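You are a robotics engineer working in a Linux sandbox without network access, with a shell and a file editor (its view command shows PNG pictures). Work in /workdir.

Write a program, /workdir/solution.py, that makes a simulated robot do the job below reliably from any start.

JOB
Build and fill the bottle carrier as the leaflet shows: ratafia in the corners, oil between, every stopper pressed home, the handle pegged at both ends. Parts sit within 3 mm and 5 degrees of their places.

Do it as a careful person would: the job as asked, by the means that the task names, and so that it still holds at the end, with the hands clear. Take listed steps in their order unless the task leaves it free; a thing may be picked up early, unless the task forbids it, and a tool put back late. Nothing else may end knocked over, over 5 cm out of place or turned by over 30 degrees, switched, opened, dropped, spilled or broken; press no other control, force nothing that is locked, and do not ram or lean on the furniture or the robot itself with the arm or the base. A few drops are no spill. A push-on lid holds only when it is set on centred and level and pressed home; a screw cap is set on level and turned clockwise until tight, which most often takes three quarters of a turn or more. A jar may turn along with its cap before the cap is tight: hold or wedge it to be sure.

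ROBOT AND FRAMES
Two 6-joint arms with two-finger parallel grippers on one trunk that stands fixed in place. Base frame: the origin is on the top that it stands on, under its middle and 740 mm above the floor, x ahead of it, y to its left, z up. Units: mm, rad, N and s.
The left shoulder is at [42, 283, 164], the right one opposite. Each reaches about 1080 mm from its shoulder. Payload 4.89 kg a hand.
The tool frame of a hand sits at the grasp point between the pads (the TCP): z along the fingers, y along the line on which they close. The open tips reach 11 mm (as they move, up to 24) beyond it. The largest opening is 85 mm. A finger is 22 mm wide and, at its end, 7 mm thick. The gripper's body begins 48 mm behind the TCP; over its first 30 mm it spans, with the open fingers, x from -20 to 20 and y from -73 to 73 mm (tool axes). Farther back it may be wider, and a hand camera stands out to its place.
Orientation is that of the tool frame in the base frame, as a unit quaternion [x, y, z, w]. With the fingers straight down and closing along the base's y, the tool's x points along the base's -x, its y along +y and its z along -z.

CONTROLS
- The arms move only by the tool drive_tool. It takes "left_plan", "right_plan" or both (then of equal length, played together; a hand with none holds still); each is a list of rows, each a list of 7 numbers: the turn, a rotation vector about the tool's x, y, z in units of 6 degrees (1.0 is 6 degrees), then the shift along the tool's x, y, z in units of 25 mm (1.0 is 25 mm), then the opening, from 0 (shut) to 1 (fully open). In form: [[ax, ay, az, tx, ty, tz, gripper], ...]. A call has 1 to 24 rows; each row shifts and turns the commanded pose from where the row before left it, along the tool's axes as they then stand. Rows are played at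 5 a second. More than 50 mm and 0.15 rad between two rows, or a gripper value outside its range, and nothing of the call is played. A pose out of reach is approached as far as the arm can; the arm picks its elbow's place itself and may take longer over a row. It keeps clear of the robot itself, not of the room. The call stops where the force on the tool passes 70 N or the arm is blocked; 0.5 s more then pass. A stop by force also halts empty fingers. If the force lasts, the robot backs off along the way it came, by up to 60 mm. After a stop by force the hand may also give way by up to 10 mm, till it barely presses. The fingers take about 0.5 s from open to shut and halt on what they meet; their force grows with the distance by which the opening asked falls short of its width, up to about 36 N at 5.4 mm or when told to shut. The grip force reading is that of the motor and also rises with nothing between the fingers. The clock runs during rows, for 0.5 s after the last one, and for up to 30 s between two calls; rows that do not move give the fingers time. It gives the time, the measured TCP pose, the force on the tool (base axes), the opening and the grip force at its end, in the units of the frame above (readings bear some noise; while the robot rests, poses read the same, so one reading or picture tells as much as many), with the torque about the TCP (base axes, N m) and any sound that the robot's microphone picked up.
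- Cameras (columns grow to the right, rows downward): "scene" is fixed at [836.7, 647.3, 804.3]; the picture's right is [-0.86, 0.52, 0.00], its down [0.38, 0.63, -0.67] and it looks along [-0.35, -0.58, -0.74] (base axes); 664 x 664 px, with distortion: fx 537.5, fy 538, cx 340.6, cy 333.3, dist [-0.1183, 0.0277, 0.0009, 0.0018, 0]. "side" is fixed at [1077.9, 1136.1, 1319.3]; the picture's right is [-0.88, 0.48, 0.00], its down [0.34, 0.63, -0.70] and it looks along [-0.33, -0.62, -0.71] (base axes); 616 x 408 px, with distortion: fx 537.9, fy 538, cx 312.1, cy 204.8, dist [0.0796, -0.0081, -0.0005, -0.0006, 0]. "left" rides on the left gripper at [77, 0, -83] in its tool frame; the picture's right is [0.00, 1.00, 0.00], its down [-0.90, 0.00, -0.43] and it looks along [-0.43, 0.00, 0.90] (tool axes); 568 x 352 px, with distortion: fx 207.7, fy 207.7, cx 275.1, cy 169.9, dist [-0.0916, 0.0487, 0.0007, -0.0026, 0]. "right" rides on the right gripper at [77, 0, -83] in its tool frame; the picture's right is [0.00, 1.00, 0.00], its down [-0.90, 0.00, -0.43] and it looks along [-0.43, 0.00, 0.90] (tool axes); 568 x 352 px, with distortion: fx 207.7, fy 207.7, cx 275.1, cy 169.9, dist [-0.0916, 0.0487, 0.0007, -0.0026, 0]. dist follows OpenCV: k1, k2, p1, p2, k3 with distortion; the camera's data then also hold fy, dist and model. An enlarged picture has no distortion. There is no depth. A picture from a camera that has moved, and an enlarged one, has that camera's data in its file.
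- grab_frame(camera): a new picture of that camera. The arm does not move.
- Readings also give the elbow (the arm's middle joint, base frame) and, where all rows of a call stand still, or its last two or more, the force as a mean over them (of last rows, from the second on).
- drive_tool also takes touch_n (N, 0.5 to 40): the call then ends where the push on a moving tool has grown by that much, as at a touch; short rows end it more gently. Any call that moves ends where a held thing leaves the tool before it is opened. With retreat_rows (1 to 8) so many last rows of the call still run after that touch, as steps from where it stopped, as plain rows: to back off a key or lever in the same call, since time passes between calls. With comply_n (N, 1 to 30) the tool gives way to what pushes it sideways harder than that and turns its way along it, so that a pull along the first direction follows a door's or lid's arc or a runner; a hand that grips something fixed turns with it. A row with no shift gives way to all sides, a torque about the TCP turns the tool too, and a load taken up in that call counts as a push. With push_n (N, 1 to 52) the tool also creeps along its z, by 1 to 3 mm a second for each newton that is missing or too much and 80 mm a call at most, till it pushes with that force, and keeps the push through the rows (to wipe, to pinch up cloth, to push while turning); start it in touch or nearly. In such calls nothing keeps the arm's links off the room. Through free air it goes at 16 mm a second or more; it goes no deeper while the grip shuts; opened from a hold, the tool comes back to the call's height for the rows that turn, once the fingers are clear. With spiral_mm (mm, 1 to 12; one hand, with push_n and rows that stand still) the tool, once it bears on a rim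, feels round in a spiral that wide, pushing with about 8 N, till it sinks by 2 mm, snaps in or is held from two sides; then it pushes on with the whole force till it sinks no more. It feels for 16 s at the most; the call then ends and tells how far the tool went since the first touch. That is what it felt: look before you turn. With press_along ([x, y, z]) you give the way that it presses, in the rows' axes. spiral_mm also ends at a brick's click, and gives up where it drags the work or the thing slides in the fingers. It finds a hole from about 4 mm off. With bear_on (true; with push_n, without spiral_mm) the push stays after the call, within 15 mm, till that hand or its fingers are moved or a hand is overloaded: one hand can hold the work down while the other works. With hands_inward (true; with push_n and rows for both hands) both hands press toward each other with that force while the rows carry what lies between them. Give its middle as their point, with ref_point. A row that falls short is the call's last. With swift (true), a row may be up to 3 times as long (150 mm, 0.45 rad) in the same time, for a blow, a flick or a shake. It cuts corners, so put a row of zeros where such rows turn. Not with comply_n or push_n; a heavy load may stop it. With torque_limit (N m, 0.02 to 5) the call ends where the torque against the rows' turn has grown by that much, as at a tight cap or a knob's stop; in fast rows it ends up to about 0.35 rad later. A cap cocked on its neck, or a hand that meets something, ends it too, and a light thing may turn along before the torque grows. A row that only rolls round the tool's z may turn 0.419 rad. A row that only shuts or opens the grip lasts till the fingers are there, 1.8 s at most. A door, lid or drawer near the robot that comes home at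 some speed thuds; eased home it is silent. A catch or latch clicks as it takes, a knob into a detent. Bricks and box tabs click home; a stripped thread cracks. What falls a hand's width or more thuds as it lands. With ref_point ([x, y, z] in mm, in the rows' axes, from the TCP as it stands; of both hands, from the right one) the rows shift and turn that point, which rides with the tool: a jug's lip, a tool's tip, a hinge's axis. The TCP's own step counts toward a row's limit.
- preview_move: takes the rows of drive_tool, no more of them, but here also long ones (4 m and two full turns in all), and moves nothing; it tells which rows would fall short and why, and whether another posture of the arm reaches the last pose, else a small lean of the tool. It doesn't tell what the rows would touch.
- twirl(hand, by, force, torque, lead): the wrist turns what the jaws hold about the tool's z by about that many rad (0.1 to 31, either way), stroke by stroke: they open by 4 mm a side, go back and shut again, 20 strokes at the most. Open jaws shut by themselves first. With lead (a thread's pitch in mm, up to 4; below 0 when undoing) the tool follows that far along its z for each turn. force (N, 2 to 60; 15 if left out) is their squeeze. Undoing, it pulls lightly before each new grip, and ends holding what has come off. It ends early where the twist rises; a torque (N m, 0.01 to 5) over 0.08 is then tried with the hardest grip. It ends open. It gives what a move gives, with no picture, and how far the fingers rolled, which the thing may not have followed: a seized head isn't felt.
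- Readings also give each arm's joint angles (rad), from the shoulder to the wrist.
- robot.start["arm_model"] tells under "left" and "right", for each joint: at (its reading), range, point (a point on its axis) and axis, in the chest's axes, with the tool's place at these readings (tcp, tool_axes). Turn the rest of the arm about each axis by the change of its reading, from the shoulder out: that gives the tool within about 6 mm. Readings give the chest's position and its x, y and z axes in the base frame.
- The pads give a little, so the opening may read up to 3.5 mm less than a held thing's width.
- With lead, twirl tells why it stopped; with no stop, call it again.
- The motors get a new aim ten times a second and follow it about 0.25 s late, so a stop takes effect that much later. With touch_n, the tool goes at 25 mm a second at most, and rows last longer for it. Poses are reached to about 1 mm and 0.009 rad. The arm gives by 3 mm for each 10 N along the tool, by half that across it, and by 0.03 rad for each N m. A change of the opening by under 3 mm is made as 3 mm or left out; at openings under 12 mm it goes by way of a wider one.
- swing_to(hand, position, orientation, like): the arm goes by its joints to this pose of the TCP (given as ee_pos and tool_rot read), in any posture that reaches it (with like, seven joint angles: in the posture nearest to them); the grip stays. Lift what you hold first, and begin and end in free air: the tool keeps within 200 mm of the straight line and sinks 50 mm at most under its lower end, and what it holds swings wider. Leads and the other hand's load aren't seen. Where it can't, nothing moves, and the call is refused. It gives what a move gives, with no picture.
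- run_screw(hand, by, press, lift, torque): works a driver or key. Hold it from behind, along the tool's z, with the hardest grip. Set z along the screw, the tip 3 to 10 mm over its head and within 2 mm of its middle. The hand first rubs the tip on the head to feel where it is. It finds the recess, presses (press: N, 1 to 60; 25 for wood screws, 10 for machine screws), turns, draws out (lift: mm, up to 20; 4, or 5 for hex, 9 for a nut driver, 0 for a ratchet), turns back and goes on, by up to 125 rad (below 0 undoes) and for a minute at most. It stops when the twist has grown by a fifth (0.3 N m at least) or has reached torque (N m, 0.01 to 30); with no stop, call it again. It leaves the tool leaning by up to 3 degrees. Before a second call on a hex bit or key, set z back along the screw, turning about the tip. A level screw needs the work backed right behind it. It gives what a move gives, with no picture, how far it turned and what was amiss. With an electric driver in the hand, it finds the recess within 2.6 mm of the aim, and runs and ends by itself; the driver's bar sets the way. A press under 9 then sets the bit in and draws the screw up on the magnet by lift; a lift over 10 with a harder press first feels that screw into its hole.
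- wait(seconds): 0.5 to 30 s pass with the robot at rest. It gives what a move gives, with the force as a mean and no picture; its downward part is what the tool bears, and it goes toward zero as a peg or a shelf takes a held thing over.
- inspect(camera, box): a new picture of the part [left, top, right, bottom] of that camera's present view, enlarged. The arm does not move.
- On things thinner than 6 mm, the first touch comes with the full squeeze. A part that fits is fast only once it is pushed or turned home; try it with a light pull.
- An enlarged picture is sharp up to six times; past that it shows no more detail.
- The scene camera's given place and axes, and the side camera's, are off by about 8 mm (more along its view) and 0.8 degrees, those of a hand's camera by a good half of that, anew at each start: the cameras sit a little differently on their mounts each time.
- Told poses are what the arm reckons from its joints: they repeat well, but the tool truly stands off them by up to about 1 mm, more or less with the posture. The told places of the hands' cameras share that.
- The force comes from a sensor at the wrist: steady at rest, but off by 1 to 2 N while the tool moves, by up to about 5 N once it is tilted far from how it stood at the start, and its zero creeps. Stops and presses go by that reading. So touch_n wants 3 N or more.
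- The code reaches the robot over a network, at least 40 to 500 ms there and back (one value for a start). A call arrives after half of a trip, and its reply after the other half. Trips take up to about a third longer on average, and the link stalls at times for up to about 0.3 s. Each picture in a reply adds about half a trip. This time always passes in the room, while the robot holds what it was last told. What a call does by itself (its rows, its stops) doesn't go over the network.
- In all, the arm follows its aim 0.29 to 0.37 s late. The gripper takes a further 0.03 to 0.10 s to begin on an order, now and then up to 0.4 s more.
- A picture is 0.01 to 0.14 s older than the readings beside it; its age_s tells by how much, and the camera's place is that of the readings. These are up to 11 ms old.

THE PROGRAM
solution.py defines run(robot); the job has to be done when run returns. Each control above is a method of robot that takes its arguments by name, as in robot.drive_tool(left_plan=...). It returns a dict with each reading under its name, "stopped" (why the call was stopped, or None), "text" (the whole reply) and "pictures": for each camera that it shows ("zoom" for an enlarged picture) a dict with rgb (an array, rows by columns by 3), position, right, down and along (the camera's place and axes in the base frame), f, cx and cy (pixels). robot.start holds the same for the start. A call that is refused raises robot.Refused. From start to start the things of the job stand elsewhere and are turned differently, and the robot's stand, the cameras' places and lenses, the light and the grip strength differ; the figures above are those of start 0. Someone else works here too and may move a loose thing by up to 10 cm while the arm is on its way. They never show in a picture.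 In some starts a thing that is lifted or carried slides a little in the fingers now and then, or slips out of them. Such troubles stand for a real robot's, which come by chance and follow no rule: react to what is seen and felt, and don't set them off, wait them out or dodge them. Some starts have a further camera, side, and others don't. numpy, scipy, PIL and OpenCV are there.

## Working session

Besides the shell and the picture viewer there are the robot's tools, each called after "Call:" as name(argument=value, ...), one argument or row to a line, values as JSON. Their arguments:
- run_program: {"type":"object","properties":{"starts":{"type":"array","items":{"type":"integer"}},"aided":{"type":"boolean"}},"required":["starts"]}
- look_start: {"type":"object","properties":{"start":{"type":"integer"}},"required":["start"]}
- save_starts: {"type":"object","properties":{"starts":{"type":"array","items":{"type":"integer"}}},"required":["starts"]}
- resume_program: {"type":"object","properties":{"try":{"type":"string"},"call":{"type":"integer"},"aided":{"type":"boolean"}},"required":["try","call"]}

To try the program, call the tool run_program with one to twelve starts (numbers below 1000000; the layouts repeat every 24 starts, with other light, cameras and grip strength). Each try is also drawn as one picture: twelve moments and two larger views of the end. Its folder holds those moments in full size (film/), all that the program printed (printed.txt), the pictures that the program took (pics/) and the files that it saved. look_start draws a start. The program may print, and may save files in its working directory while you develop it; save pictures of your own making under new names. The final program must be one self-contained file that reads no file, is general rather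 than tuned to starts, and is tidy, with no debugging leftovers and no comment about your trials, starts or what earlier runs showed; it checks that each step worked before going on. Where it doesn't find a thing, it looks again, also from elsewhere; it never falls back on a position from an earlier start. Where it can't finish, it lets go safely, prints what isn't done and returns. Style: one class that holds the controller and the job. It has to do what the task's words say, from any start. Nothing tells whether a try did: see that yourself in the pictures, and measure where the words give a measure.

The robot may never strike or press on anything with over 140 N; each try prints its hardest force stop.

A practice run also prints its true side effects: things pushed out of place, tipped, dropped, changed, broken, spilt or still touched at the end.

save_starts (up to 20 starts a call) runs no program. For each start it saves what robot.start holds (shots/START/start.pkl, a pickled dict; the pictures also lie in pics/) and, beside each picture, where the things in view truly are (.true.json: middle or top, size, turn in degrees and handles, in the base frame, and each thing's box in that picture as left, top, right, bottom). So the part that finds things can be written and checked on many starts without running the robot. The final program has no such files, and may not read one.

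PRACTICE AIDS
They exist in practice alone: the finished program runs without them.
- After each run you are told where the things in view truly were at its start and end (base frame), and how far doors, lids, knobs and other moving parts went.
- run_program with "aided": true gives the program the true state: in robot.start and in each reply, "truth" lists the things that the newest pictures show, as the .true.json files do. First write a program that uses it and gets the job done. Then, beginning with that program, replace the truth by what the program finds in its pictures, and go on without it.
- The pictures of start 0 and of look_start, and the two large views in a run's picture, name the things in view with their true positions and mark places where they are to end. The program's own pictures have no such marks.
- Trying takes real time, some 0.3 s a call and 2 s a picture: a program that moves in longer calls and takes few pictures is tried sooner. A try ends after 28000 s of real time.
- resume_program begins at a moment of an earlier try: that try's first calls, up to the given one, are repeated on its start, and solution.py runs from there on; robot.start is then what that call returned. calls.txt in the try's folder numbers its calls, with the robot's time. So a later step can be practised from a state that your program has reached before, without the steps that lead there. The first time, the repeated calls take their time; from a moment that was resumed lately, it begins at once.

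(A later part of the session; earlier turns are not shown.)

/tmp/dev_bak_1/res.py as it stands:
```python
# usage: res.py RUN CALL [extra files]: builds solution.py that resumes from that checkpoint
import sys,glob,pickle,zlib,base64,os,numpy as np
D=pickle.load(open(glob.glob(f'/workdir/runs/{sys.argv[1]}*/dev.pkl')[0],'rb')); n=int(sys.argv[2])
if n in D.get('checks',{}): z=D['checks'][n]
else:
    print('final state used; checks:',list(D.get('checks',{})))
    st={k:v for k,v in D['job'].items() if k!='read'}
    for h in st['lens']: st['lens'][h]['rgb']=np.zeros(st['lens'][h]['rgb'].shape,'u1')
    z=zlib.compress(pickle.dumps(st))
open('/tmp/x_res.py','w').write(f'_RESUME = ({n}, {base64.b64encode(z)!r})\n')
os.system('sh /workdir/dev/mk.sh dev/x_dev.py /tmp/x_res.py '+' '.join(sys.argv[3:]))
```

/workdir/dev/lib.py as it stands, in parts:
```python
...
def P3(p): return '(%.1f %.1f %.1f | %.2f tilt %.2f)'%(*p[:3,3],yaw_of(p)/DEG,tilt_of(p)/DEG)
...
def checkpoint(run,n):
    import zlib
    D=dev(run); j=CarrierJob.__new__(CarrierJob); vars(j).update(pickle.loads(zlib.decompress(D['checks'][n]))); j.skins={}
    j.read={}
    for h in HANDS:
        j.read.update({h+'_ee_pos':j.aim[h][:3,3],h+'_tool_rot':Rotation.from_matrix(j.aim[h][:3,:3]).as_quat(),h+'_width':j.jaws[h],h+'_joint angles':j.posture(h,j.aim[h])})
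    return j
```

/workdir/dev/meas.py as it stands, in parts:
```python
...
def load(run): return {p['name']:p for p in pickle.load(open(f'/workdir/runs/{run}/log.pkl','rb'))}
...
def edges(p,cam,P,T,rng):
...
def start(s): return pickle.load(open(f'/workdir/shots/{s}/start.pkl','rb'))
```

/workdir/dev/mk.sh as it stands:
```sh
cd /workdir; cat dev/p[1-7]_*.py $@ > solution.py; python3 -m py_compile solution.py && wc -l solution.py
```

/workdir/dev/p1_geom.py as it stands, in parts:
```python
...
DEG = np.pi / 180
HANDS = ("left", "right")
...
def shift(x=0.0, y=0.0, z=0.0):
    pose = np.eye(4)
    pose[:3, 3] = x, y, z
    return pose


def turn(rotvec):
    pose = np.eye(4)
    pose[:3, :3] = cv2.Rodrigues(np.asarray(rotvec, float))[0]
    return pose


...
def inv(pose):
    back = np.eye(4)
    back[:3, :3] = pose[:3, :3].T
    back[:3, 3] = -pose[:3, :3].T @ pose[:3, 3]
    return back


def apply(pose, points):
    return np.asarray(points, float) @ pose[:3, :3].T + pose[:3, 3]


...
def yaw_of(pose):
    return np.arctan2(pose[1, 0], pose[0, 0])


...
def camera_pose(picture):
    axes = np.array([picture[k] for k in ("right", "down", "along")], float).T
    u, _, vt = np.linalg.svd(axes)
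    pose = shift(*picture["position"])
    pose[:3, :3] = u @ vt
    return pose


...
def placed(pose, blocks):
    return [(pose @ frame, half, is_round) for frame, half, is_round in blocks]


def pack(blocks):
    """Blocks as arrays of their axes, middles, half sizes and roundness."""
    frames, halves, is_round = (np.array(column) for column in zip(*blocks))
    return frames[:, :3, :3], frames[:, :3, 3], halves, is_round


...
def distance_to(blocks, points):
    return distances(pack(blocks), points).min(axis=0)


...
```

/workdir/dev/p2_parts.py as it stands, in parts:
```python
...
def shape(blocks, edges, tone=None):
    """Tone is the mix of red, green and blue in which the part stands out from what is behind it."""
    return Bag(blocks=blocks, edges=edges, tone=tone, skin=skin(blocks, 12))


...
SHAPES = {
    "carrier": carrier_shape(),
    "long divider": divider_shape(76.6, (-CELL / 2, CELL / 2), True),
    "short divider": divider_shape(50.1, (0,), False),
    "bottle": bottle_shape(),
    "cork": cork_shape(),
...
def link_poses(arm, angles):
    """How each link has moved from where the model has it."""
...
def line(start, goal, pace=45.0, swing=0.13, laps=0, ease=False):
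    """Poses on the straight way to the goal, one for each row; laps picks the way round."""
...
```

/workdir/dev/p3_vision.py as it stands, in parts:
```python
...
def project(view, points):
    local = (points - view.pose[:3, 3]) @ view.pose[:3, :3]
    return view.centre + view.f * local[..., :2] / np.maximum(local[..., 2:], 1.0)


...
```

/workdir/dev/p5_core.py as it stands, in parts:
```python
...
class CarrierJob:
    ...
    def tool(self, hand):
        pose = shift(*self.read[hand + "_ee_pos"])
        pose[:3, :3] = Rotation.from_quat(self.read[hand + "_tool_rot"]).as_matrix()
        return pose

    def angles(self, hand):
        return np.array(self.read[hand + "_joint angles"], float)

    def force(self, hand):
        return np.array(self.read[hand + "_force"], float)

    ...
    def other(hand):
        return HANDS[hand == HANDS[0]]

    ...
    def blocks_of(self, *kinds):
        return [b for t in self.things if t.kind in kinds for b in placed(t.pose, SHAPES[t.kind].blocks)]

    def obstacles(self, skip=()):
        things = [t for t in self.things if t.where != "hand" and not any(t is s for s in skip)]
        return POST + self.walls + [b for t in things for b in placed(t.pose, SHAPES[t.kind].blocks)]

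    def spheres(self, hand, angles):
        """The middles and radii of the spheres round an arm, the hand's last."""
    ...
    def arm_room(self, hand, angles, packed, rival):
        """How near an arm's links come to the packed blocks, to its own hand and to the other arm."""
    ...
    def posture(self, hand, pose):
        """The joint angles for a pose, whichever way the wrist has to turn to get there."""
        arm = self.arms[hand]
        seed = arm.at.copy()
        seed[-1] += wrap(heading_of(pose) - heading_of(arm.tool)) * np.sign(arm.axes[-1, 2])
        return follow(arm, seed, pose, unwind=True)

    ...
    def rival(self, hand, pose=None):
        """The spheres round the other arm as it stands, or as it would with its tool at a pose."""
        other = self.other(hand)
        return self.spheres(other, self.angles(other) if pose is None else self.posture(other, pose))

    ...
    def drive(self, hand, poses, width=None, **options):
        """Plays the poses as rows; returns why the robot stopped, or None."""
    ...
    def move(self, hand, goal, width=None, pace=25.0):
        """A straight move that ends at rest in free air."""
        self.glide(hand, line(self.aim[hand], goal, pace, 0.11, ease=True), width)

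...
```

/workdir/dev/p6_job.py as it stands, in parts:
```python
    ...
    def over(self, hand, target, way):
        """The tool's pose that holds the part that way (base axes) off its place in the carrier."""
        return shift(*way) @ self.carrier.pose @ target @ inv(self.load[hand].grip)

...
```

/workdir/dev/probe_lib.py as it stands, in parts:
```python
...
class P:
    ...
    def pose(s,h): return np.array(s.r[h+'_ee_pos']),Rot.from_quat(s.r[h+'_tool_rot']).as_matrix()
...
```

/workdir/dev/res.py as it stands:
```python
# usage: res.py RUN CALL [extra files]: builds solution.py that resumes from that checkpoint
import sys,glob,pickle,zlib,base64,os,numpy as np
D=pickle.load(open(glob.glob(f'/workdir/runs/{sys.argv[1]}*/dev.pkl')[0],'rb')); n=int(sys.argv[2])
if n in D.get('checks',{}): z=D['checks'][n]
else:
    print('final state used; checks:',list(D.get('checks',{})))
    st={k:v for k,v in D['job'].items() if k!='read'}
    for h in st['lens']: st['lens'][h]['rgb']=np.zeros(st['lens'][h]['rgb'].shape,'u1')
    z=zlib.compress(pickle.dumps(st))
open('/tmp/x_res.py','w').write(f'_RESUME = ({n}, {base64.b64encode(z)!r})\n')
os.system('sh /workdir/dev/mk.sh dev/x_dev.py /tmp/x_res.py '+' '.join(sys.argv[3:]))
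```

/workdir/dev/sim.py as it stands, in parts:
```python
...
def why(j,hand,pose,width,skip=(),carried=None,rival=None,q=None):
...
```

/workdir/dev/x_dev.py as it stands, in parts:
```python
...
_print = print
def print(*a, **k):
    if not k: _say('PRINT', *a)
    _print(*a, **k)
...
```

```bash
cd /workdir && awk '$2 ~ /^#(22[5-9]|23[0-9]|24[0-9]|25[0-9]|26[0-9]|27[0-9])$/' runs/033_start56/log.txt | cut -c1-220; cat /tmp/t4.py
```

```text
 529.0 #225 CHECK
 537.0 #228   fit34 carrier [52] sh 0.86 n 311 d [-0.1 0.1 0.0] [0.0 0.0 -0.1] (482.5 -7.6 0.0|72.9 t0.0)
 537.0 #229   fit35 bottle [53] sh 0.73 n 130 d [-0.9 -0.4 1.8] [-0.1 -0.2 -0.0] (440.6 -50.6 150.0|-77.1 t0.4)
 544.3 #231   drive left {'touch_n': 6} w None -> 24.5 (442.4 -51.0 191.7|132.9 t0.2) F [-0.2 -0.2 -1.6]  
 548.0 #233   settle  [-0.22 0.32 0.20] [0.05 0.19 -0.07]
 550.1 #234   drive left {'touch_n': 4} w None -> 24.5 (442.1 -51.2 174.9|132.9 t0.2) F [-0.3 -0.3 -1.5]  
 553.7 #235   drive left {'touch_n': 6} w None -> 24.5 (441.8 -50.5 129.8|132.9 t0.2) F [-0.4 -0.4 -1.4] stopped in row 14 (left hand): TOU 
 553.7 #235   slide_in True short 1.99
 555.3 #236   drive left {} w 38 -> 37.6 (441.8 -50.6 129.8|132.9 t0.2) F [-0.3 -0.4 0.7]  
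 558.0 #237 CHECK
 558.0 #237 PICK left bottle (568.2 -322.7 0.0|0.0 t0.0) heading -90 tilt 22 cpu 71
 564.8 #238   drive left {} w 42 -> 41.7 (441.7 -50.6 199.5|132.9 t0.2) F [-0.3 0.0 -0.7]  
 570.6 #240   fit36 bottle [54] sh 0.70 n 141 d [-1.6 -3.7 0.0] [0.0 0.0 0.0] (566.6 -326.3 0.0|0.0 t0.0)
 573.0 #241   settle  [-0.56 0.08 -0.28] [-0.16 0.02 0.03]
 575.3 #242   drive left {'touch_n': 6} w None -> 41.7 (566.7 -324.9 124.0|90.0 t22.0) F [0.1 0.3 0.6]  
 575.3 #242   settle  [-0.21 -0.12 0.34] [-0.16 0.02 0.03]
 576.9 #243   drive left {} w 0 -> 24.0 (566.7 -324.8 124.0|90.0 t22.0) F [0.2 0.5 1.1]  
 579.3 #244 CHECK
 589.9 #247   fit37 carrier [55] sh 0.99 n 195 d [-0.3 -0.1 0.0] [0.0 0.0 0.0] (482.5 -7.9 0.0|73.0 t0.0)
 589.9 #248   fit38 bottle [56] sh 0.63 n 104 d [1.6 -0.3 -0.4] [-0.4 -4.1 -0.0] (500.7 -69.7 148.8|-17.4 t4.3)
 599.1 #250   drive left {'touch_n': 6} w None -> 24.0 (491.4 -68.6 194.6|-106.9 t18.0) F [-0.7 -0.8 -1.6]  
 601.1 #251   settle  [-0.01 -0.03 -0.17] [-0.05 0.07 0.19]
 603.0 #252   drive left {'touch_n': 4} w None -> 24.0 (491.5 -67.9 180.5|-106.9 t18.0) F [-0.5 -0.6 -1.2] stopped in row 6 (left hand): TOUC 
 608.4 #255   settle  [-0.11 -0.21 -0.13] [-0.05 0.07 0.19]
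 610.2 #256   drive left {'touch_n': 4} w None -> 24.0 (491.1 -69.2 180.7|-106.9 t18.0) F [-0.6 -0.7 -2.0] stopped in row 6 (left hand): TOUC 
 615.6 #259   settle  [-0.30 -0.14 -0.07] [-0.05 0.07 0.19]
 617.6 #260   drive left {'touch_n': 4} w None -> 24.0 (491.5 -66.8 180.6|-106.9 t18.0) F [-0.7 -0.7 -1.7] stopped in row 6 (left hand): TOUC 
 628.0 #266   settle [-0.6 -0.3 -0.4][0.0 -0.2 -0.5][0.8 -0.2 0.4] [-0.77 0.35 -0.13] [0.04 0.14 0.18]
 630.0 #267   drive left {'touch_n': 4} w None -> 24.0 (492.6 -69.1 180.9|-106.9 t18.0) F [-0.4 -0.8 -1.8] stopped in row 6 (left hand): TOUC 
 631.8 #268   slide_in False short 58.84
 634.1 #270   fit39 carrier [57] sh 0.96 n 257 d [0.7 0.7 0.0] [0.0 0.0 0.1] (482.1 -7.0 0.0|73.0 t0.0)
 634.1 #271   fit40 bottle [58] sh 0.73 n 124 d [-1.0 0.8 1.0] [0.3 4.6 -0.0] (488.2 -75.3 150.7|73.1 t4.5)
 634.1 #271 PRINT Trouble: the left arm has no room for its move
 634.1 #271 CHECK
 647.2 #274   drive right {} w 85.0 -> 85.2 (430.7 -265.3 429.6|60.0 t0.4) F [-0.2 -0.3 0.0]  
 652.2 #276   drive right {} w 85.0 -> 85.2 (430.8 -265.2 429.3|180.0 t0.0) F [-0.3 0.0 -0.4]  
 657.2 #278   drive right {} w 85.0 -> 85.2 (430.9 -265.1 429.1|-60.0 t0.1) F [0.0 -1.1 -0.8]  
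exec(open('/workdir/dev/sim.py').read())
import multiprocessing as mp
def f(n):
    j=Sim(n).play(); L=getattr(j,'loc',{}); out=[]
    if not L: return
    pr=lambda *a: out.append(' '.join(map(str,a)))
    pr('==',n,'leaflet',P3(j.all_of('leaflet')[0].pose),'carrier',P3(j.carrier.pose))
    if 'goal' in L:
        h,g=L['hand'],L['goal']; c=j.carried(h); rv=j.rival(h)
        pr('  start',P3(j.aim[h]),why(j,h,j.aim[h],j.jaws[h],carried=c,rival=rv,q=j.angles(h)))
        pr('  goal ',P3(g),why(j,h,g,j.jaws[h],carried=c,rival=rv), 'other at',P3(j.aim[j.other(h)]))
    elif 'will_do' in L:
        for seat in j.seats[-2:]:
            place=j.carrier.pose@seat.pose; g=HANDLING['peg'].grasps[0].pose
            for h in HANDS: pr('  peg',h,P3(place),[why(j,h,place@shift(-b,0,u)@g,30,[t for t in j.things if t.kind not in('leaflet','rack','tray','stand')]) for b,u in ((0,0),(36,0),(50,130))])
        for h in HANDS: pr('  holds',h,len(j.holds([j.carrier],[h])),[why(j,h,j.carrier.pose@g.pose,26,[j.carrier]) for g in HANDLING['carrier'].grasps])
    elif 'seat' in L:
        for t in j.suiting(L['seat']):
            for h in HANDS:
                H=j.holds([t],[h]); G=HANDLING[t.kind].grasps
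                pr('  ',h,t.kind,P3(t.pose),'holds',len(H),'targets',[round(j.best_target(x,L['seat'])[0],0) for x in H[:3]],[why(j,h,shift(z=z)@t.pose@g.pose,g.opening,[t]) for g in G[:1] for z in (0,35)])
        if L['seat'].kind=='peg':
            place=j.carrier.pose@L['seat'].pose; g=HANDLING['peg'].grasps[0].pose
            for h in HANDS: pr('  peg',h,P3(place),[why(j,h,place@shift(-b,0,u)@g,26,[t]) for b,u in ((0,0),(36,0),(50,130))])
    print('\n'.join(out),flush=True)
cv2.setNumThreads(1)
with mp.Pool(2) as p: p.map(f,list(map(int,sys.argv[1:])),1)
```

```bash
cd /workdir && cat dev/show.py; python3 dev/show.py 033_start56 38 40 c=2 z=2
```

```text
exec(open('/workdir/dev/lib.py').read())
ks=[int(a) for a in sys.argv[2:] if a.isdigit()]
o=dict(a.split('=') for a in sys.argv[2:] if '=' in a)
if 'raw' in o:
    D=dev(sys.argv[1]); mont([draw(dview(D,i),[],float(o.get('z',1))) for i in ks],int(o.get('c',3)))
else: show(sys.argv[1],ks,int(o.get('c',3)),float(o.get('z',1)),'guess' in o)
```

View /tmp/m.png

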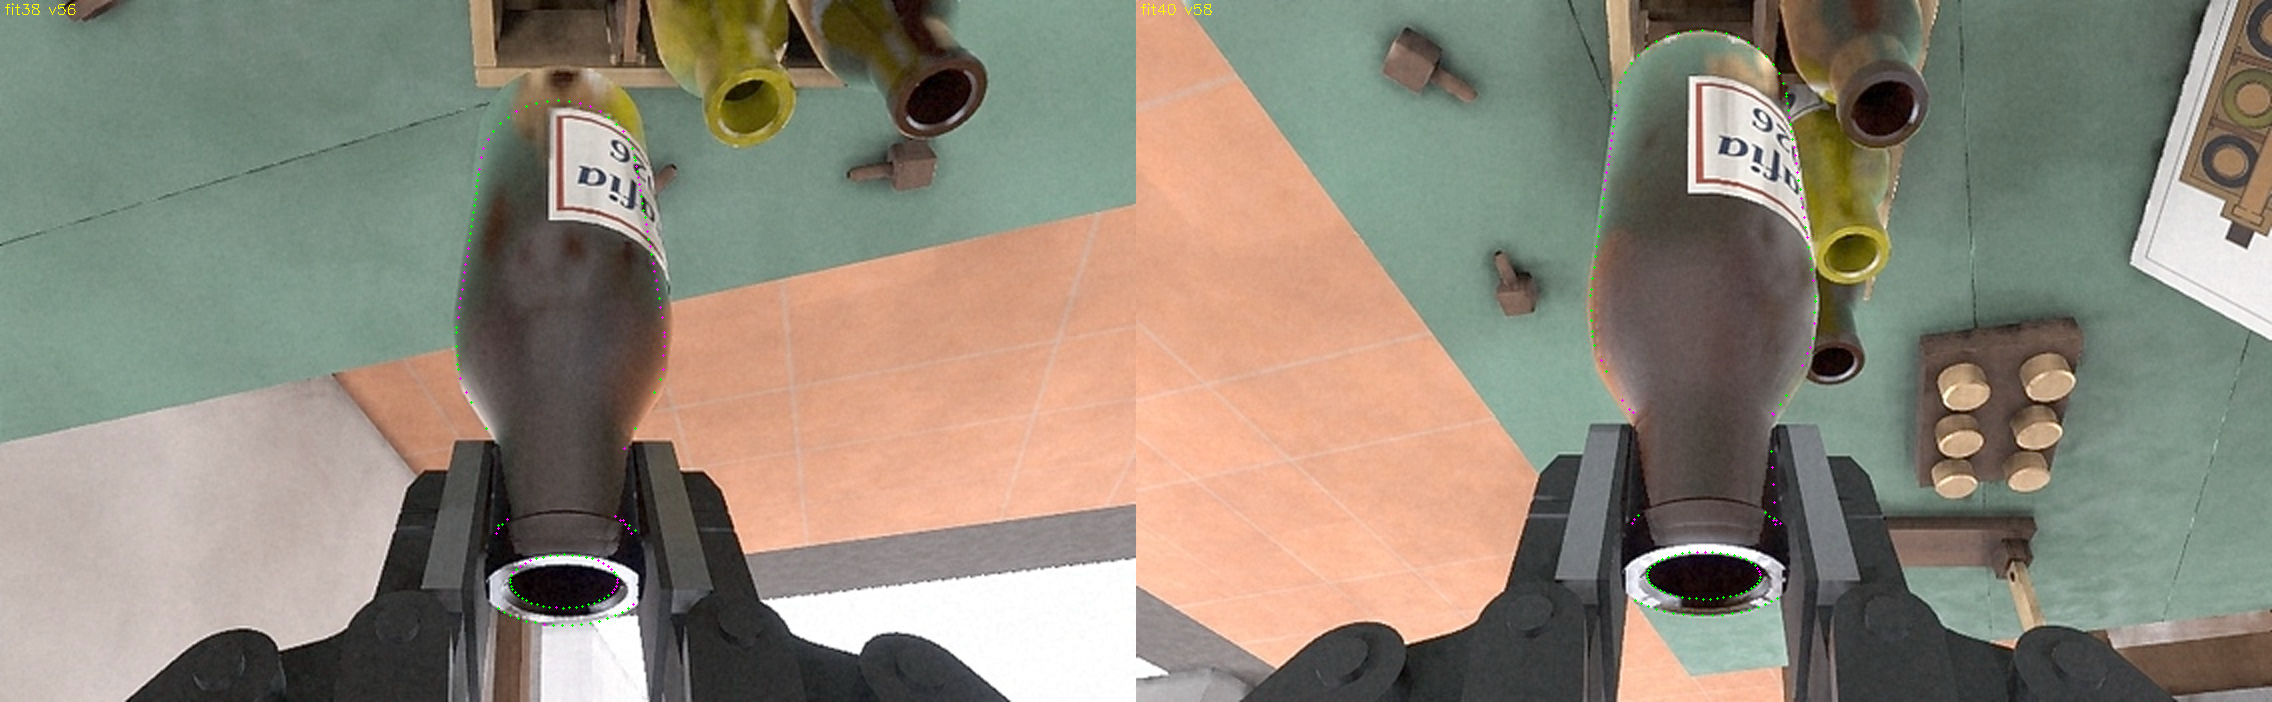

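```bash
cd /workdir && cat > /tmp/a1.py <<'E'
exec(open('/workdir/dev/sim.py').read())
for run,n in (('033_start49',303),('033_start56',271),('033_start50',243)):
    j=checkpoint(run,n)
    hand=[h for h in HANDS if j.load[h]][0]; t=j.load[hand]
    seat=[s for s in j.seats if s.part is None][0]
    cur=inv(j.carrier.pose)@j.aim[hand]@t.grip
    target=seat.pose@turn(Z*round(yaw_of(cur)/DEG/30)*30*DEG)
    print(run,hand,P3(j.aim[hand]),'other',P3(j.aim[j.other(hand)]), np.round(j.angles(hand),2))
    for z in (143,133,100,64,30,0,-6):
        p=j.over(hand,target,Z*z); q=j.posture(hand,p)
        print('  ',z,None if q is None else np.round(q,2),'%.1f'%j.arm_room(hand,q,pack(j.obstacles()),j.rival(hand)),why(j,hand,p,25,rival=j.rival(hand)))
    print(j.arms[hand].range.T)
j=checkpoint('033_start49',563)
h='right'; print(P3(j.aim[h]),np.round(j.angles(h),2)); print(why(j,h,j.aim[h],32))
m,r=j.spheres(h,j.angles(h))
for t in j.things:
    d=distance_to(placed(t.pose,SHAPES[t.kind].blocks),m)-r
    if d.min()<30: print(t.kind,t.where,P3(t.pose),d.min().round(1),d.argmin(),m[d.argmin()].round(),r[d.argmin()])
print(j.arms[h].links)
E
export OMP_NUM_THREADS=1 OPENBLAS_NUM_THREADS=1; python3 /tmp/a1.py; ls runs/033_start49 runs/033_start49/film
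```

```text
033_start49 left (488.6 -101.0 271.7 | -143.89 tilt 44.90) other (410.2 -256.0 510.3 | 180.00 tilt 0.11) [0.45 0.52 0.   1.17 1.25 0.9  0.92]
   143 [0.45 0.52 0.   1.17 1.26 0.9  0.92] 47.6 q0.45/0.52/0.9 
   133 [0.45 0.53 0.   1.19 1.28 0.9  0.92] 47.6 q0.45/0.53/0.9 
   100 [0.45 0.54 0.   1.25 1.36 0.9  0.92] 47.6 q0.45/0.54/0.9 
   64 [0.45 0.56 0.   1.31 1.44 0.9  0.92] 47.6 q0.45/0.56/0.9 
   30 [0.45 0.59 0.   1.36 1.52 0.9  0.92] 47.6 q0.45/0.59/0.9 
   0 [0.45 0.62 0.   1.4  1.58 0.9  0.92] 47.6 q0.45/0.62/0.9 bottle h3 a67 c99; bottle h5 a94 c99; bottle h4 a56 c99
   -6 [0.45 0.63 0.   1.4  1.59 0.9  0.92] 44.3 q0.45/0.63/0.9 bottle h1 a62 c99; bottle h0 a90 c99; bottle h4 a44 c99; bottle h1 a51 c99
[[-2.97 -1.66  0.    0.03 -1.15 -2.97 -3.05]
 [ 2.97  1.95  0.    2.86  4.76  2.97  3.05]]
033_start56 left (491.5 -68.3 273.6 | -107.05 tilt 17.98) other (410.4 -256.5 510.1 | -179.97 tilt 0.05) [0.74 0.47 0.   1.17 1.49 1.85 2.04]
   143 [0.77 0.49 0.   1.14 1.45 1.92 2.07] -3.9 q0.77/0.49/2.1 walls h520 a5 c99; rival -4
   133 [0.77 0.5  0.   1.16 1.47 1.92 2.07] -2.1 q0.77/0.50/2.1 walls h519 a5 c99; rival -2
   100 [0.77 0.51 0.   1.23 1.55 1.92 2.07] 5.4 q0.77/0.51/2.1 walls h518 a5 c99
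   64 [0.77 0.52 0.   1.3  1.63 1.92 2.07] 5.4 q0.77/0.52/2.1 walls h517 a5 c99
   30 [0.77 0.55 0.   1.35 1.71 1.92 2.07] 5.4 q0.77/0.55/2.1 walls h517 a5 c99
   0 [0.77 0.57 0.   1.39 1.78 1.92 2.07] 5.4 q0.77/0.57/2.1 walls h519 a5 c99
   -6 [0.77 0.58 0.   1.4  1.79 1.92 2.07] 5.4 q0.77/0.58/2.1 walls h519 a5 c99; bottle h3 a94 c99
[[-2.97 -1.66  0.    0.03 -1.15 -2.97 -3.05]
 [ 2.97  1.95  0.    2.86  4.76  2.97  3.05]]
033_start50 right (473.3 -131.1 271.7 | 79.91 tilt 44.80) other (410.3 256.2 510.0 | 179.97 tilt 0.03) [-0.03 -0.19  0.    2.16  2.11  0.8   1.77]
   143 [-0.04 -0.2   0.    2.17  2.11  0.79  1.77] 16.3 q-0.04/-0.20/1.8 
   133 [-0.04 -0.19  0.    2.19  2.14  0.79  1.77] 16.3 q-0.04/-0.19/1.8 
   100 [-0.04 -0.14  0.    2.25  2.25  0.79  1.77] 16.3 q-0.04/-0.14/1.8 
   64 [-0.04 -0.08  0.    2.31  2.37  0.79  1.77] 16.3 q-0.04/-0.08/1.8 
   30 [-0.04 -0.01  0.    2.35  2.49  0.79  1.77] 15.7 q-0.04/-0.01/1.8 
   0 [-0.04  0.07  0.    2.39  2.6   0.79  1.77] 9.5 q-0.04/0.07/1.8 
   -6 [-0.04  0.08  0.    2.39  2.62  0.79  1.77] 7.9 q-0.04/0.08/1.8 
[[-2.97 -1.66  0.    0.03 -1.15 -2.97 -3.05]
 [ 2.97  1.95  0.    2.86  4.76  2.97  3.05]]
(616.3 103.9 56.7 | 154.00 tilt 24.54) [0.7  0.76 0.   1.39 2.35 1.95 1.11]
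q0.70/0.76/1.1 
leaflet fixed (277.0 -110.2 0.0 | -3.06 tilt 0.00) 7.0 19 [  61. -239.  287.] 53.0
carrier fixed (514.4 -50.0 0.0 | 36.71 tilt 0.00) 24.9 71 [599.  78.  65.] 32.0
bottle carrier (542.2 2.6 6.0 | 0.61 tilt 0.00) 24.4 69 [572.  74. 115.] 38.0
handle carrier (514.3 -52.1 11.6 | 36.60 tilt 0.35) 24.0 69 [572.  74. 115.] 38.0
cork carrier (542.5 2.6 117.0 | 0.61 tilt 0.00) 27.8 69 [572.  74. 115.] 38.0
peg carrier (601.3 14.7 37.1 | -142.98 tilt 0.06) 22.8 71 [599.  78.  65.] 32.0
peg table (627.0 93.1 9.0 | -25.57 tilt 0.00) 18.9 71 [599.  78.  65.] 32.0
[0 0 0 0 0 0 0 0 0 0 0 0 0 1 1 1 1 1 1 1 1 1 1 1 1 1 1 1 1 3 3 3 3 3 3 3 3 3 3 3 3 3 3 3 3 3 3 3 3 3 4 4 4 4 4 4 4 4 4 4 4 5 5 5 5 5]
runs/033_start49:
calls.txt
dev.pkl
film
film.png
log.txt
pics
printed.txt
solution.py

runs/033_start49/film:
00_0s.png
01_41s.png
02_120s.png
03_172s.png
04_246s.png
05_407s.png
06_587s.png
07_904s.png
08_1059s.png
09_1244s.png
10_1541s.png
11_1716s.png
```

```bash
cd /workdir && cat > solution.py <<'E'
import cv2, numpy as np
def run(robot):
    for k,v in robot.start.items():
        if 'right' in k: print(k, v)
    for cam in ('scene','side'):
        try:
            p=robot.grab_frame(camera=cam)['pictures'][cam]
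        except Exception as e:
            print(e); continue
        cv2.imwrite(f'x_{cam}.png',p['rgb'][:,:,::-1])
        R=np.array([p['right'],p['down'],p['along']]); l=R@(np.array([480,-30,220])-np.array(p['position']))
        u=p['cx']+p['f']*l[0]/l[2]; v=p['cy']+p['f']*l[1]/l[2]; s=p['f']*330/l[2]
        h,w=p['rgb'].shape[:2]
        z=robot.inspect(camera=cam,box=[int(max(0,u-s)),int(max(0,v-s)),int(min(w,u+s)),int(min(h,v+s))])['pictures']['zoom']
        cv2.imwrite(f'z_{cam}.png',z['rgb'][:,:,::-1])
E
```

```text
(no output)
```

Call:
resume_program(
  try="033_start49",
  call=563,
)

```text
start 49: the program ran to its end; ended at 1417 s after 4 calls; force stops 0; side effects: none; picture: runs/034_start49/film.png
truly, at the start (base frame, mm): wooden bottle carrier middle [416.0, -69.0, 29.0], turned 6.0 degrees; long divider middle [384.0, -306.0, 37.0], turned 73.0 degrees; short divider middle [469.0, -332.0, 37.0], turned 73.0 degrees; short divider middle [427.0, -319.0, 37.0], turned 73.0 degrees; small ratafia bottle middle [419.0, -180.0, 63.0], turned 90.0 degrees; small oil bottle middle [542.0, -290.0, 63.0], turned 114.0 degrees; small ratafia bottle middle [541.0, -382.0, 63.0], turned -135.0 degrees; small ratafia bottle middle [527.0, 74.0, 63.0], turned 106.0 degrees; small oil bottle middle [554.0, 233.0, 63.0], turned 118.0 degrees; small ratafia bottle middle [627.0, 144.0, 63.0], turned 111.0 degrees; carrier handle middle [474.0, 356.0, 100.0], turned -173.0 degrees; handle peg middle [665.0, -59.0, 9.0], turned -60.0 degrees; handle peg middle [612.0, 78.0, 9.0], turned 55.0 degrees; cork stopper middle [457.0, 73.0, 21.0], turned 101.0 degrees; cork stopper middle [447.0, 120.0, 21.0], turned 101.0 degrees;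 cork stopper middle [438.0, 167.0, 21.0], turned 101.0 degrees
truly, at the end (base frame, mm): wooden bottle carrier middle [512.0, -51.0, 29.0], turned 36.0 degrees; long divider middle [512.0, -51.0, 31.0], turned -144.0 degrees; short divider middle [491.0, -67.0, 31.0], turned 126.0 degrees; short divider middle [534.0, -35.0, 31.0], turned 126.0 degrees; small ratafia bottle middle [540.0, 1.0, 69.0], turned 67.0 degrees; small oil bottle middle [530.0, -72.0, 69.0], turned 151.0 degrees; small ratafia bottle middle [485.0, -104.0, 69.0], turned -159.0 degrees; small ratafia bottle middle [455.0, -60.0, 69.0], turned 173.0 degrees; small oil bottle middle [498.0, -30.0, 69.0], turned 94.0 degrees; small ratafia bottle middle [571.0, -42.0, 69.0], turned 57.0 degrees; carrier handle middle [512.0, -51.0, 100.0], turned -143.0 degrees; handle peg middle [637.0, 88.0, 9.0], turned 154.0 degrees; handle peg middle [594.0, 9.0, 35.0], turned 37.0 degrees; cork stopper middle [455.0, -60.0, 132.0], turned 177.0 degrees; cork stopper middle [540.0, 1.0, 132.0], turned -157.0 degrees; cork stopper middle [498.0, -30.0, 132.0], turned 177.0 degrees
right_ee_pos [616.3, 104.0, 56.7]
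right_tool_rot [0.218, 0.953, -0.039, 0.209]
right_force [-0.6, 1.6, -0.4]
right_torque [-0.17, -0.08, -0.06]
right_width 32.3
right_grasp_force 0.0
right_joint angles [0.698, 0.759, 0.0, 1.393, 2.351, 1.953, 1.11]
right_elbow [279.8, -227.1, 472.1]
right joints allow a turn about the tool's z of [1.92, -4.014]
the right forearm leant on something, up to 82 N 
stopped in row 7 (right hand) the arm was blocked (forearm on something outside); the commanded pose is now the measured one
```

```bash
cd /workdir && ls runs/034_start49 && python3 -c "
import cv2,glob,numpy as np
ims=[cv2.imread(f) for f in sorted(glob.glob('runs/034_start49/z_*.png'))+sorted(glob.glob('runs/034_start49/x_scene.png'))]
h=700
cv2.imwrite('/tmp/m.png',np.hstack([cv2.resize(i,None,fx=h/i.shape[0],fy=h/i.shape[0]) for i in ims]))"
```

```text
calls.txt
film
film.png
pics
printed.txt
solution.py
x_scene.png
x_side.png
z_scene.png
z_side.png
```

View /tmp/m.png

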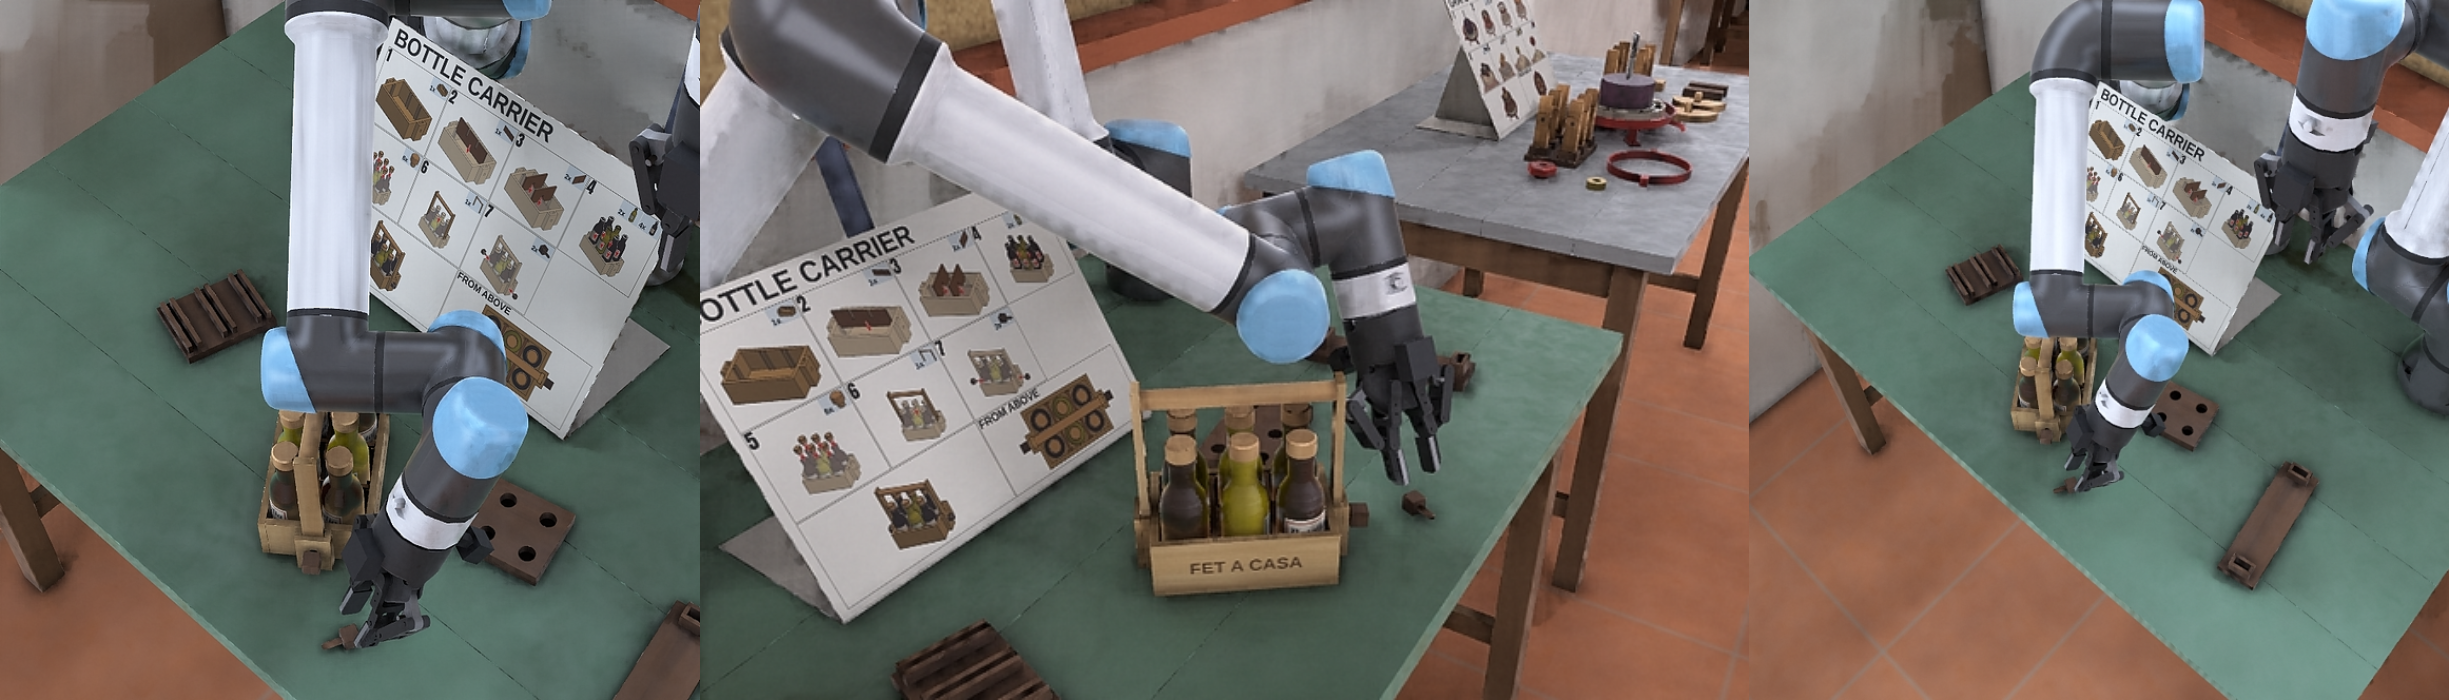

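```bash
cd /workdir && ls runs/034_start49/pics && cat > /tmp/a2.py <<'E'
exec(open('/workdir/dev/sim.py').read())
j=checkpoint('033_start49',563); h='right'
q=np.array([0.698, 0.759, 0.0, 1.393, 2.351, 1.953, 1.11])
m,r=j.spheres(h,q); arm=j.arms[h]
L=link_poses(arm,q)
print(np.round(arm.points),np.round(arm.axes,2),arm.at)
print([np.round(apply(L[k],arm.points[k])) for k in range(7)])
ims=[]
for f in sorted(glob.glob('/workdir/runs/034_start49/pics/*zoom*.png')):
    c=json.load(open(f[:-4]+'.json')); im=cv2.imread(f)
    v=Bag(pose=camera_pose(c),f=c['f'],centre=np.array([c['cx'],c['cy']]))
    for a,b in zip(m,r):
        p=project(v,a); d=apply(inv(v.pose),a)[2]
        cv2.circle(im,tuple(p.astype(int).tolist()),int(b*v.f/d),(0,0,255),1)
    for t in j.things:
        if t.kind in('handle','carrier'):
            for p in project(v,apply(t.pose,SHAPES[t.kind].edges[:,:3])): cv2.circle(im,tuple(p.astype(int).tolist()),0,(0,255,255),1)
    ims.append(cv2.resize(im,None,fx=800/im.shape[0],fy=800/im.shape[0]))
cv2.imwrite('/tmp/m.png',np.hstack(ims))
E
python3 /tmp/a2.py
```

```text
621_scene.json
621_scene.png
622_zoom.json
622_zoom.png
623_side.json
623_side.png
624_zoom.json
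624_zoom.png
[[  60. -420.  164.]
 [  26. -286.  164.]
 [  26. -286.  164.]
 [  94. -404.  587.]
 [ 473. -306.  576.]
 [ 442. -183.  576.]
 [ 538. -158.  476.]] [[ 0.    0.    1.  ]
 [-0.25  0.97  0.  ]
 [ 0.    0.    0.  ]
 [-0.25  0.97  0.  ]
 [ 0.25 -0.97  0.  ]
 [-0.97 -0.25  0.  ]
 [-0.    0.   -1.  ]] [0.25 0.09 0.   1.51 1.6  1.57 0.25]
[array([  60., -420.,  164.]), array([ -29., -314.,  164.]), array([ -29., -314.,  164.]), array([ 280., -227.,  472.]), array([531., -16., 257.]), array([449.,  81., 257.]), array([562., 127., 186.])]
```

View /tmp/m.png

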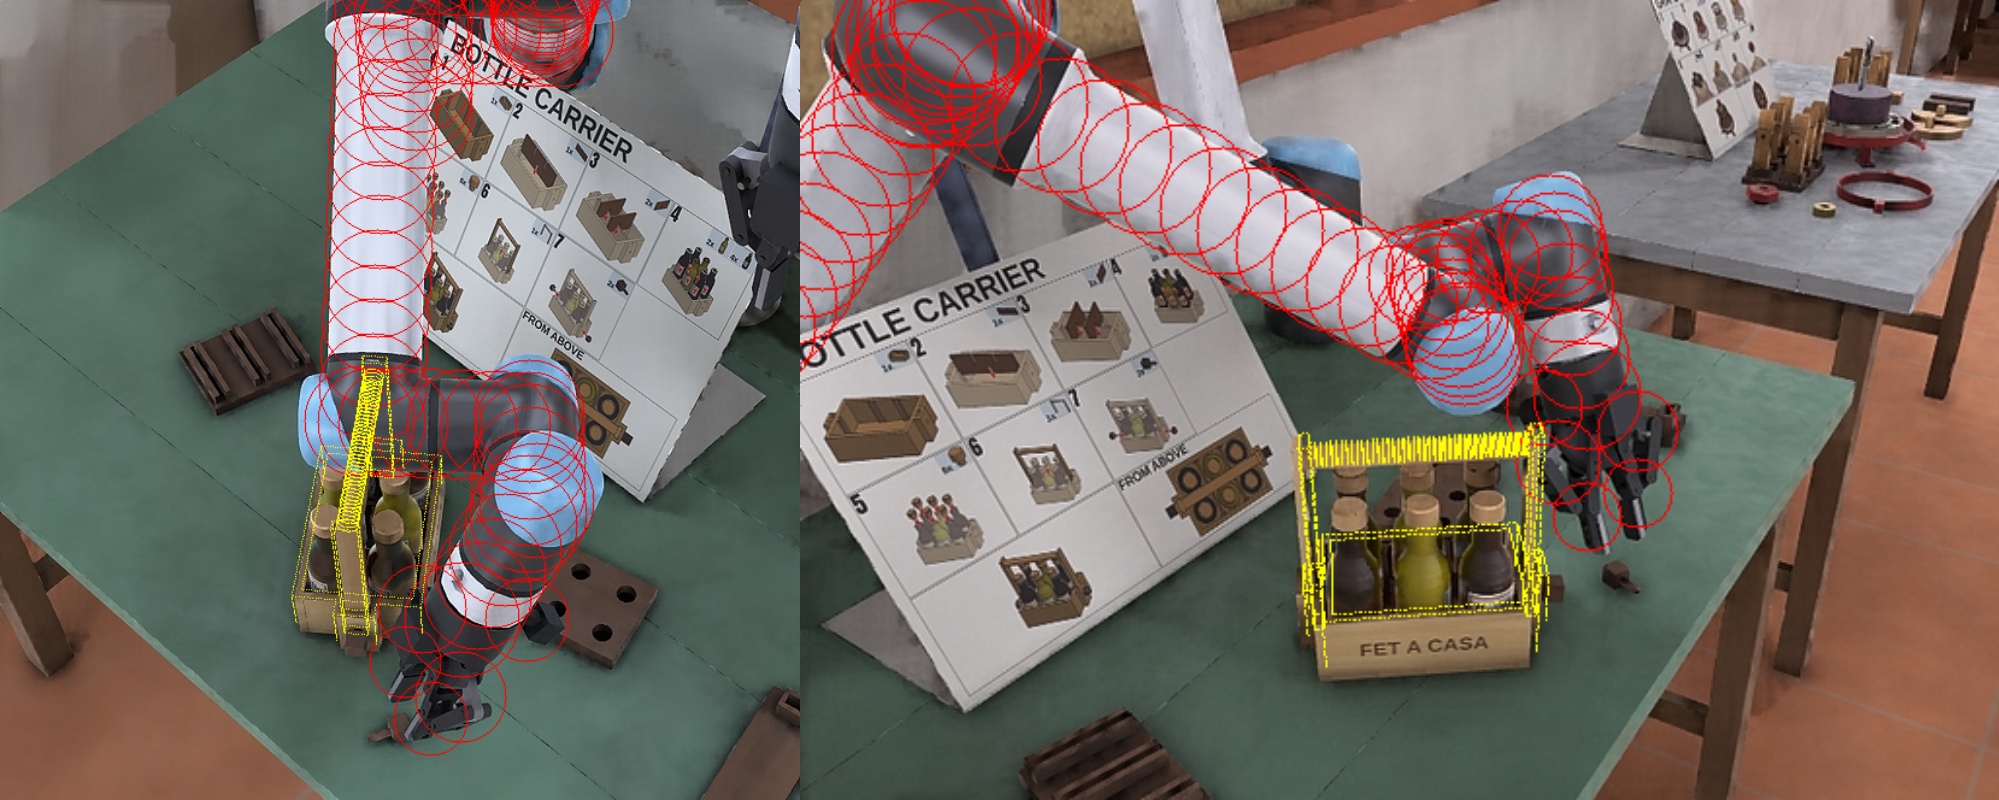

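```bash
cd /workdir && grep -rh "leant on\|arm was blocked" runs/*/log.txt runs/*/printed.txt | sed 's/.*\(the [a-z]* [a-z ]* leant on [a-z]*\).*/\1/; s/.*\(blocked ([^)]*)\).*/\1/' | sort | uniq -c; grep -r "leant on" runs/*/log.txt | cut -c1-140 | head -30; grep -B1 "leant on" runs/033_start49/log.txt | cut -c1-160
```

```text
     10 blocked (forearm on something outside)
     33 blocked (upper arm on something outside)
      1 left 180 130 the left hand did not get where it was sent: stopped in row 4 (left hand): the arm was blocked; the commanded pose is now the measured one
     10 the left upper arm leant on something
      7 the right forearm leant on something
     13 the right upper arm leant on something
runs/013_start3/log.txt: 974.6 #429   EXTRA the right upper arm leant on something, up to 131 N 
runs/024_start0/log.txt: 551.9 #275   EXTRA the right upper arm leant on something, up to 78 N 
runs/024_start0/log.txt: 553.4 #276   EXTRA the right upper arm leant on something, up to 99 N 
runs/027_start20/log.txt: 111.7 #45   EXTRA the right forearm leant on something, up to 55 N 
runs/027_start20/log.txt: 113.8 #46   EXTRA the right forearm leant on something, up to 79 N 
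runs/028_start0/log.txt:  33.8 #26   EXTRA the right upper arm leant on something, up to 73 N 
runs/028_start0/log.txt:  36.8 #27   EXTRA the right upper arm leant on something, up to 50 N 
runs/028_start0/log.txt:  83.8 #63   EXTRA the right upper arm leant on something, up to 29 N 
runs/028_start0/log.txt:  85.2 #64   EXTRA the right upper arm leant on something, up to 82 N 
runs/028_start0/log.txt:  88.2 #65   EXTRA the right upper arm leant on something, up to 68 N 
runs/028_start0/log.txt: 110.6 #81   EXTRA the right upper arm leant on something, up to 7 N 
runs/028_start0/log.txt: 111.8 #82   EXTRA the right upper arm leant on something, up to 47 N 
runs/028_start0/log.txt: 113.8 #83   EXTRA the right upper arm leant on something, up to 79 N 
runs/028_start0/log.txt: 151.2 #111   EXTRA the left upper arm leant on something, up to 53 N 
runs/028_start0/log.txt: 152.2 #112   EXTRA the left upper arm leant on something, up to 77 N 
runs/028_start0/log.txt: 155.2 #113   EXTRA the left upper arm leant on something, up to 45 N 
runs/028_start0/log.txt: 198.1 #148   EXTRA the left upper arm leant on something, up to 49 N 
runs/028_start0/log.txt: 199.2 #149   EXTRA the left upper arm leant on something, up to 80 N 
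runs/028_start0/log.txt: 202.2 #150   EXTRA the left upper arm leant on something, up to 69 N 
runs/028_start0/log.txt: 221.5 #165   EXTRA the left upper arm leant on something, up to 32 N 
runs/028_start0/log.txt: 222.7 #166   EXTRA the left upper arm leant on something, up to 58 N 
runs/028_start0/log.txt: 223.6 #167   EXTRA the left upper arm leant on something, up to 74 N 
runs/028_start0/log.txt: 225.6 #168   EXTRA the left upper arm leant on something, up to 20 N 
runs/033_start49/log.txt:1415.2 #563   EXTRA the right forearm leant on something, up to 82 N 
runs/033_start49/log.txt:1509.3 #596   EXTRA the right forearm leant on something, up to 79 N 
runs/033_start49/log.txt:1606.2 #630   EXTRA the right forearm leant on something, up to 83 N 
runs/033_start49/log.txt:1705.7 #666   EXTRA the right forearm leant on something, up to 82 N 
runs/033_start63/log.txt:1005.2 #416   EXTRA the right upper arm leant on something, up to 4 N 
runs/033_start63/log.txt:1007.4 #417   EXTRA the right upper arm leant on something, up to 6 N 
1415.2 #563   drive right {'touch_n': 6} w None -> 32.3 (616.3 103.9 56.7|154.0 t24.5) F [-0.6 1.6 -0.4] stopped in row 7 (right hand): the arm was blocked (for
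1415.2 #563   EXTRA the right forearm leant on something, up to 82 N 
--
1509.3 #596   drive right {'touch_n': 6} w None -> 32.3 (617.3 104.1 57.6|154.3 t24.7) F [-0.7 1.6 -0.1] stopped in row 7 (right hand): the arm was blocked (for
1509.3 #596   EXTRA the right forearm leant on something, up to 79 N 
--
1606.2 #630   drive right {'touch_n': 6} w None -> 31.6 (617.5 104.8 56.9|153.8 t24.7) F [-0.7 1.6 -0.5] stopped in row 7 (right hand): the arm was blocked (for
1606.2 #630   EXTRA the right forearm leant on something, up to 83 N 
--
1705.7 #666   drive right {'touch_n': 6} w None -> 32.3 (617.7 105.0 56.5|153.9 t24.5) F [-0.4 1.6 -0.4] stopped in row 7 (right hand): the arm was blocked (for
1705.7 #666   EXTRA the right forearm leant on something, up to 82 N 
```

```bash
cd /workdir && cat > /tmp/patch.py <<'E'
def _patch(j):
    def work(s):
        h='right'; CarrierJob.clear_part=lambda s,h,p:p
        base=s.tool(h); s.aim[h]=base
        aside,fore=np.array([-.64,.77,0]),np.array([.77,.64,0])
        for a,f in ((0,0),(25,0),(50,0),(80,0),(110,0),(0,30),(0,60),(0,90),(-25,60),(-50,60),(-80,60),(50,60)):
            s.move(h,shift(z=130-s.aim[h][2,3])@s.aim[h])
            p=shift(*(aside*a+fore*f))@base
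            s.move(h,shift(z=130-p[2,3])@p)
            for z in range(90,34,-4):
                s.drive(h,line(s.aim[h],shift(z=z-p[2,3])@p,8))
                ex=[k for k in s.read if 'leant' in k]
                if ex or s.read['stopped'] or np.linalg.norm(s.force(h))>6: break
            m,r=s.spheres(h,s.angles(h)); L=link_poses(s.arms[h],s.angles(h))
            d=distance_to(s.blocks_of('handle'),m[:-6])-r[:-6]; d2=distance_to(s.blocks_of('leaflet'),m[:-6])-r[:-6]
            _print(a,f,z,ex,np.round(s.tool(h)[:3,3]),'handle %.0f #%d'%(d.min(),d.argmin()),'leaflet %.0f #%d'%(d2.min(),d2.argmin()),np.round(s.angles(h),3).tolist(),'p4 in carrier',np.round(apply(inv(s.carrier.pose)@L[4],s.arms[h].points[4])))
        s.move(h,shift(z=100)@s.aim[h])
    CarrierJob.work=work
E
python3 dev/res.py 033_start49 563 /tmp/patch.py
```

```text
1861 solution.py
```

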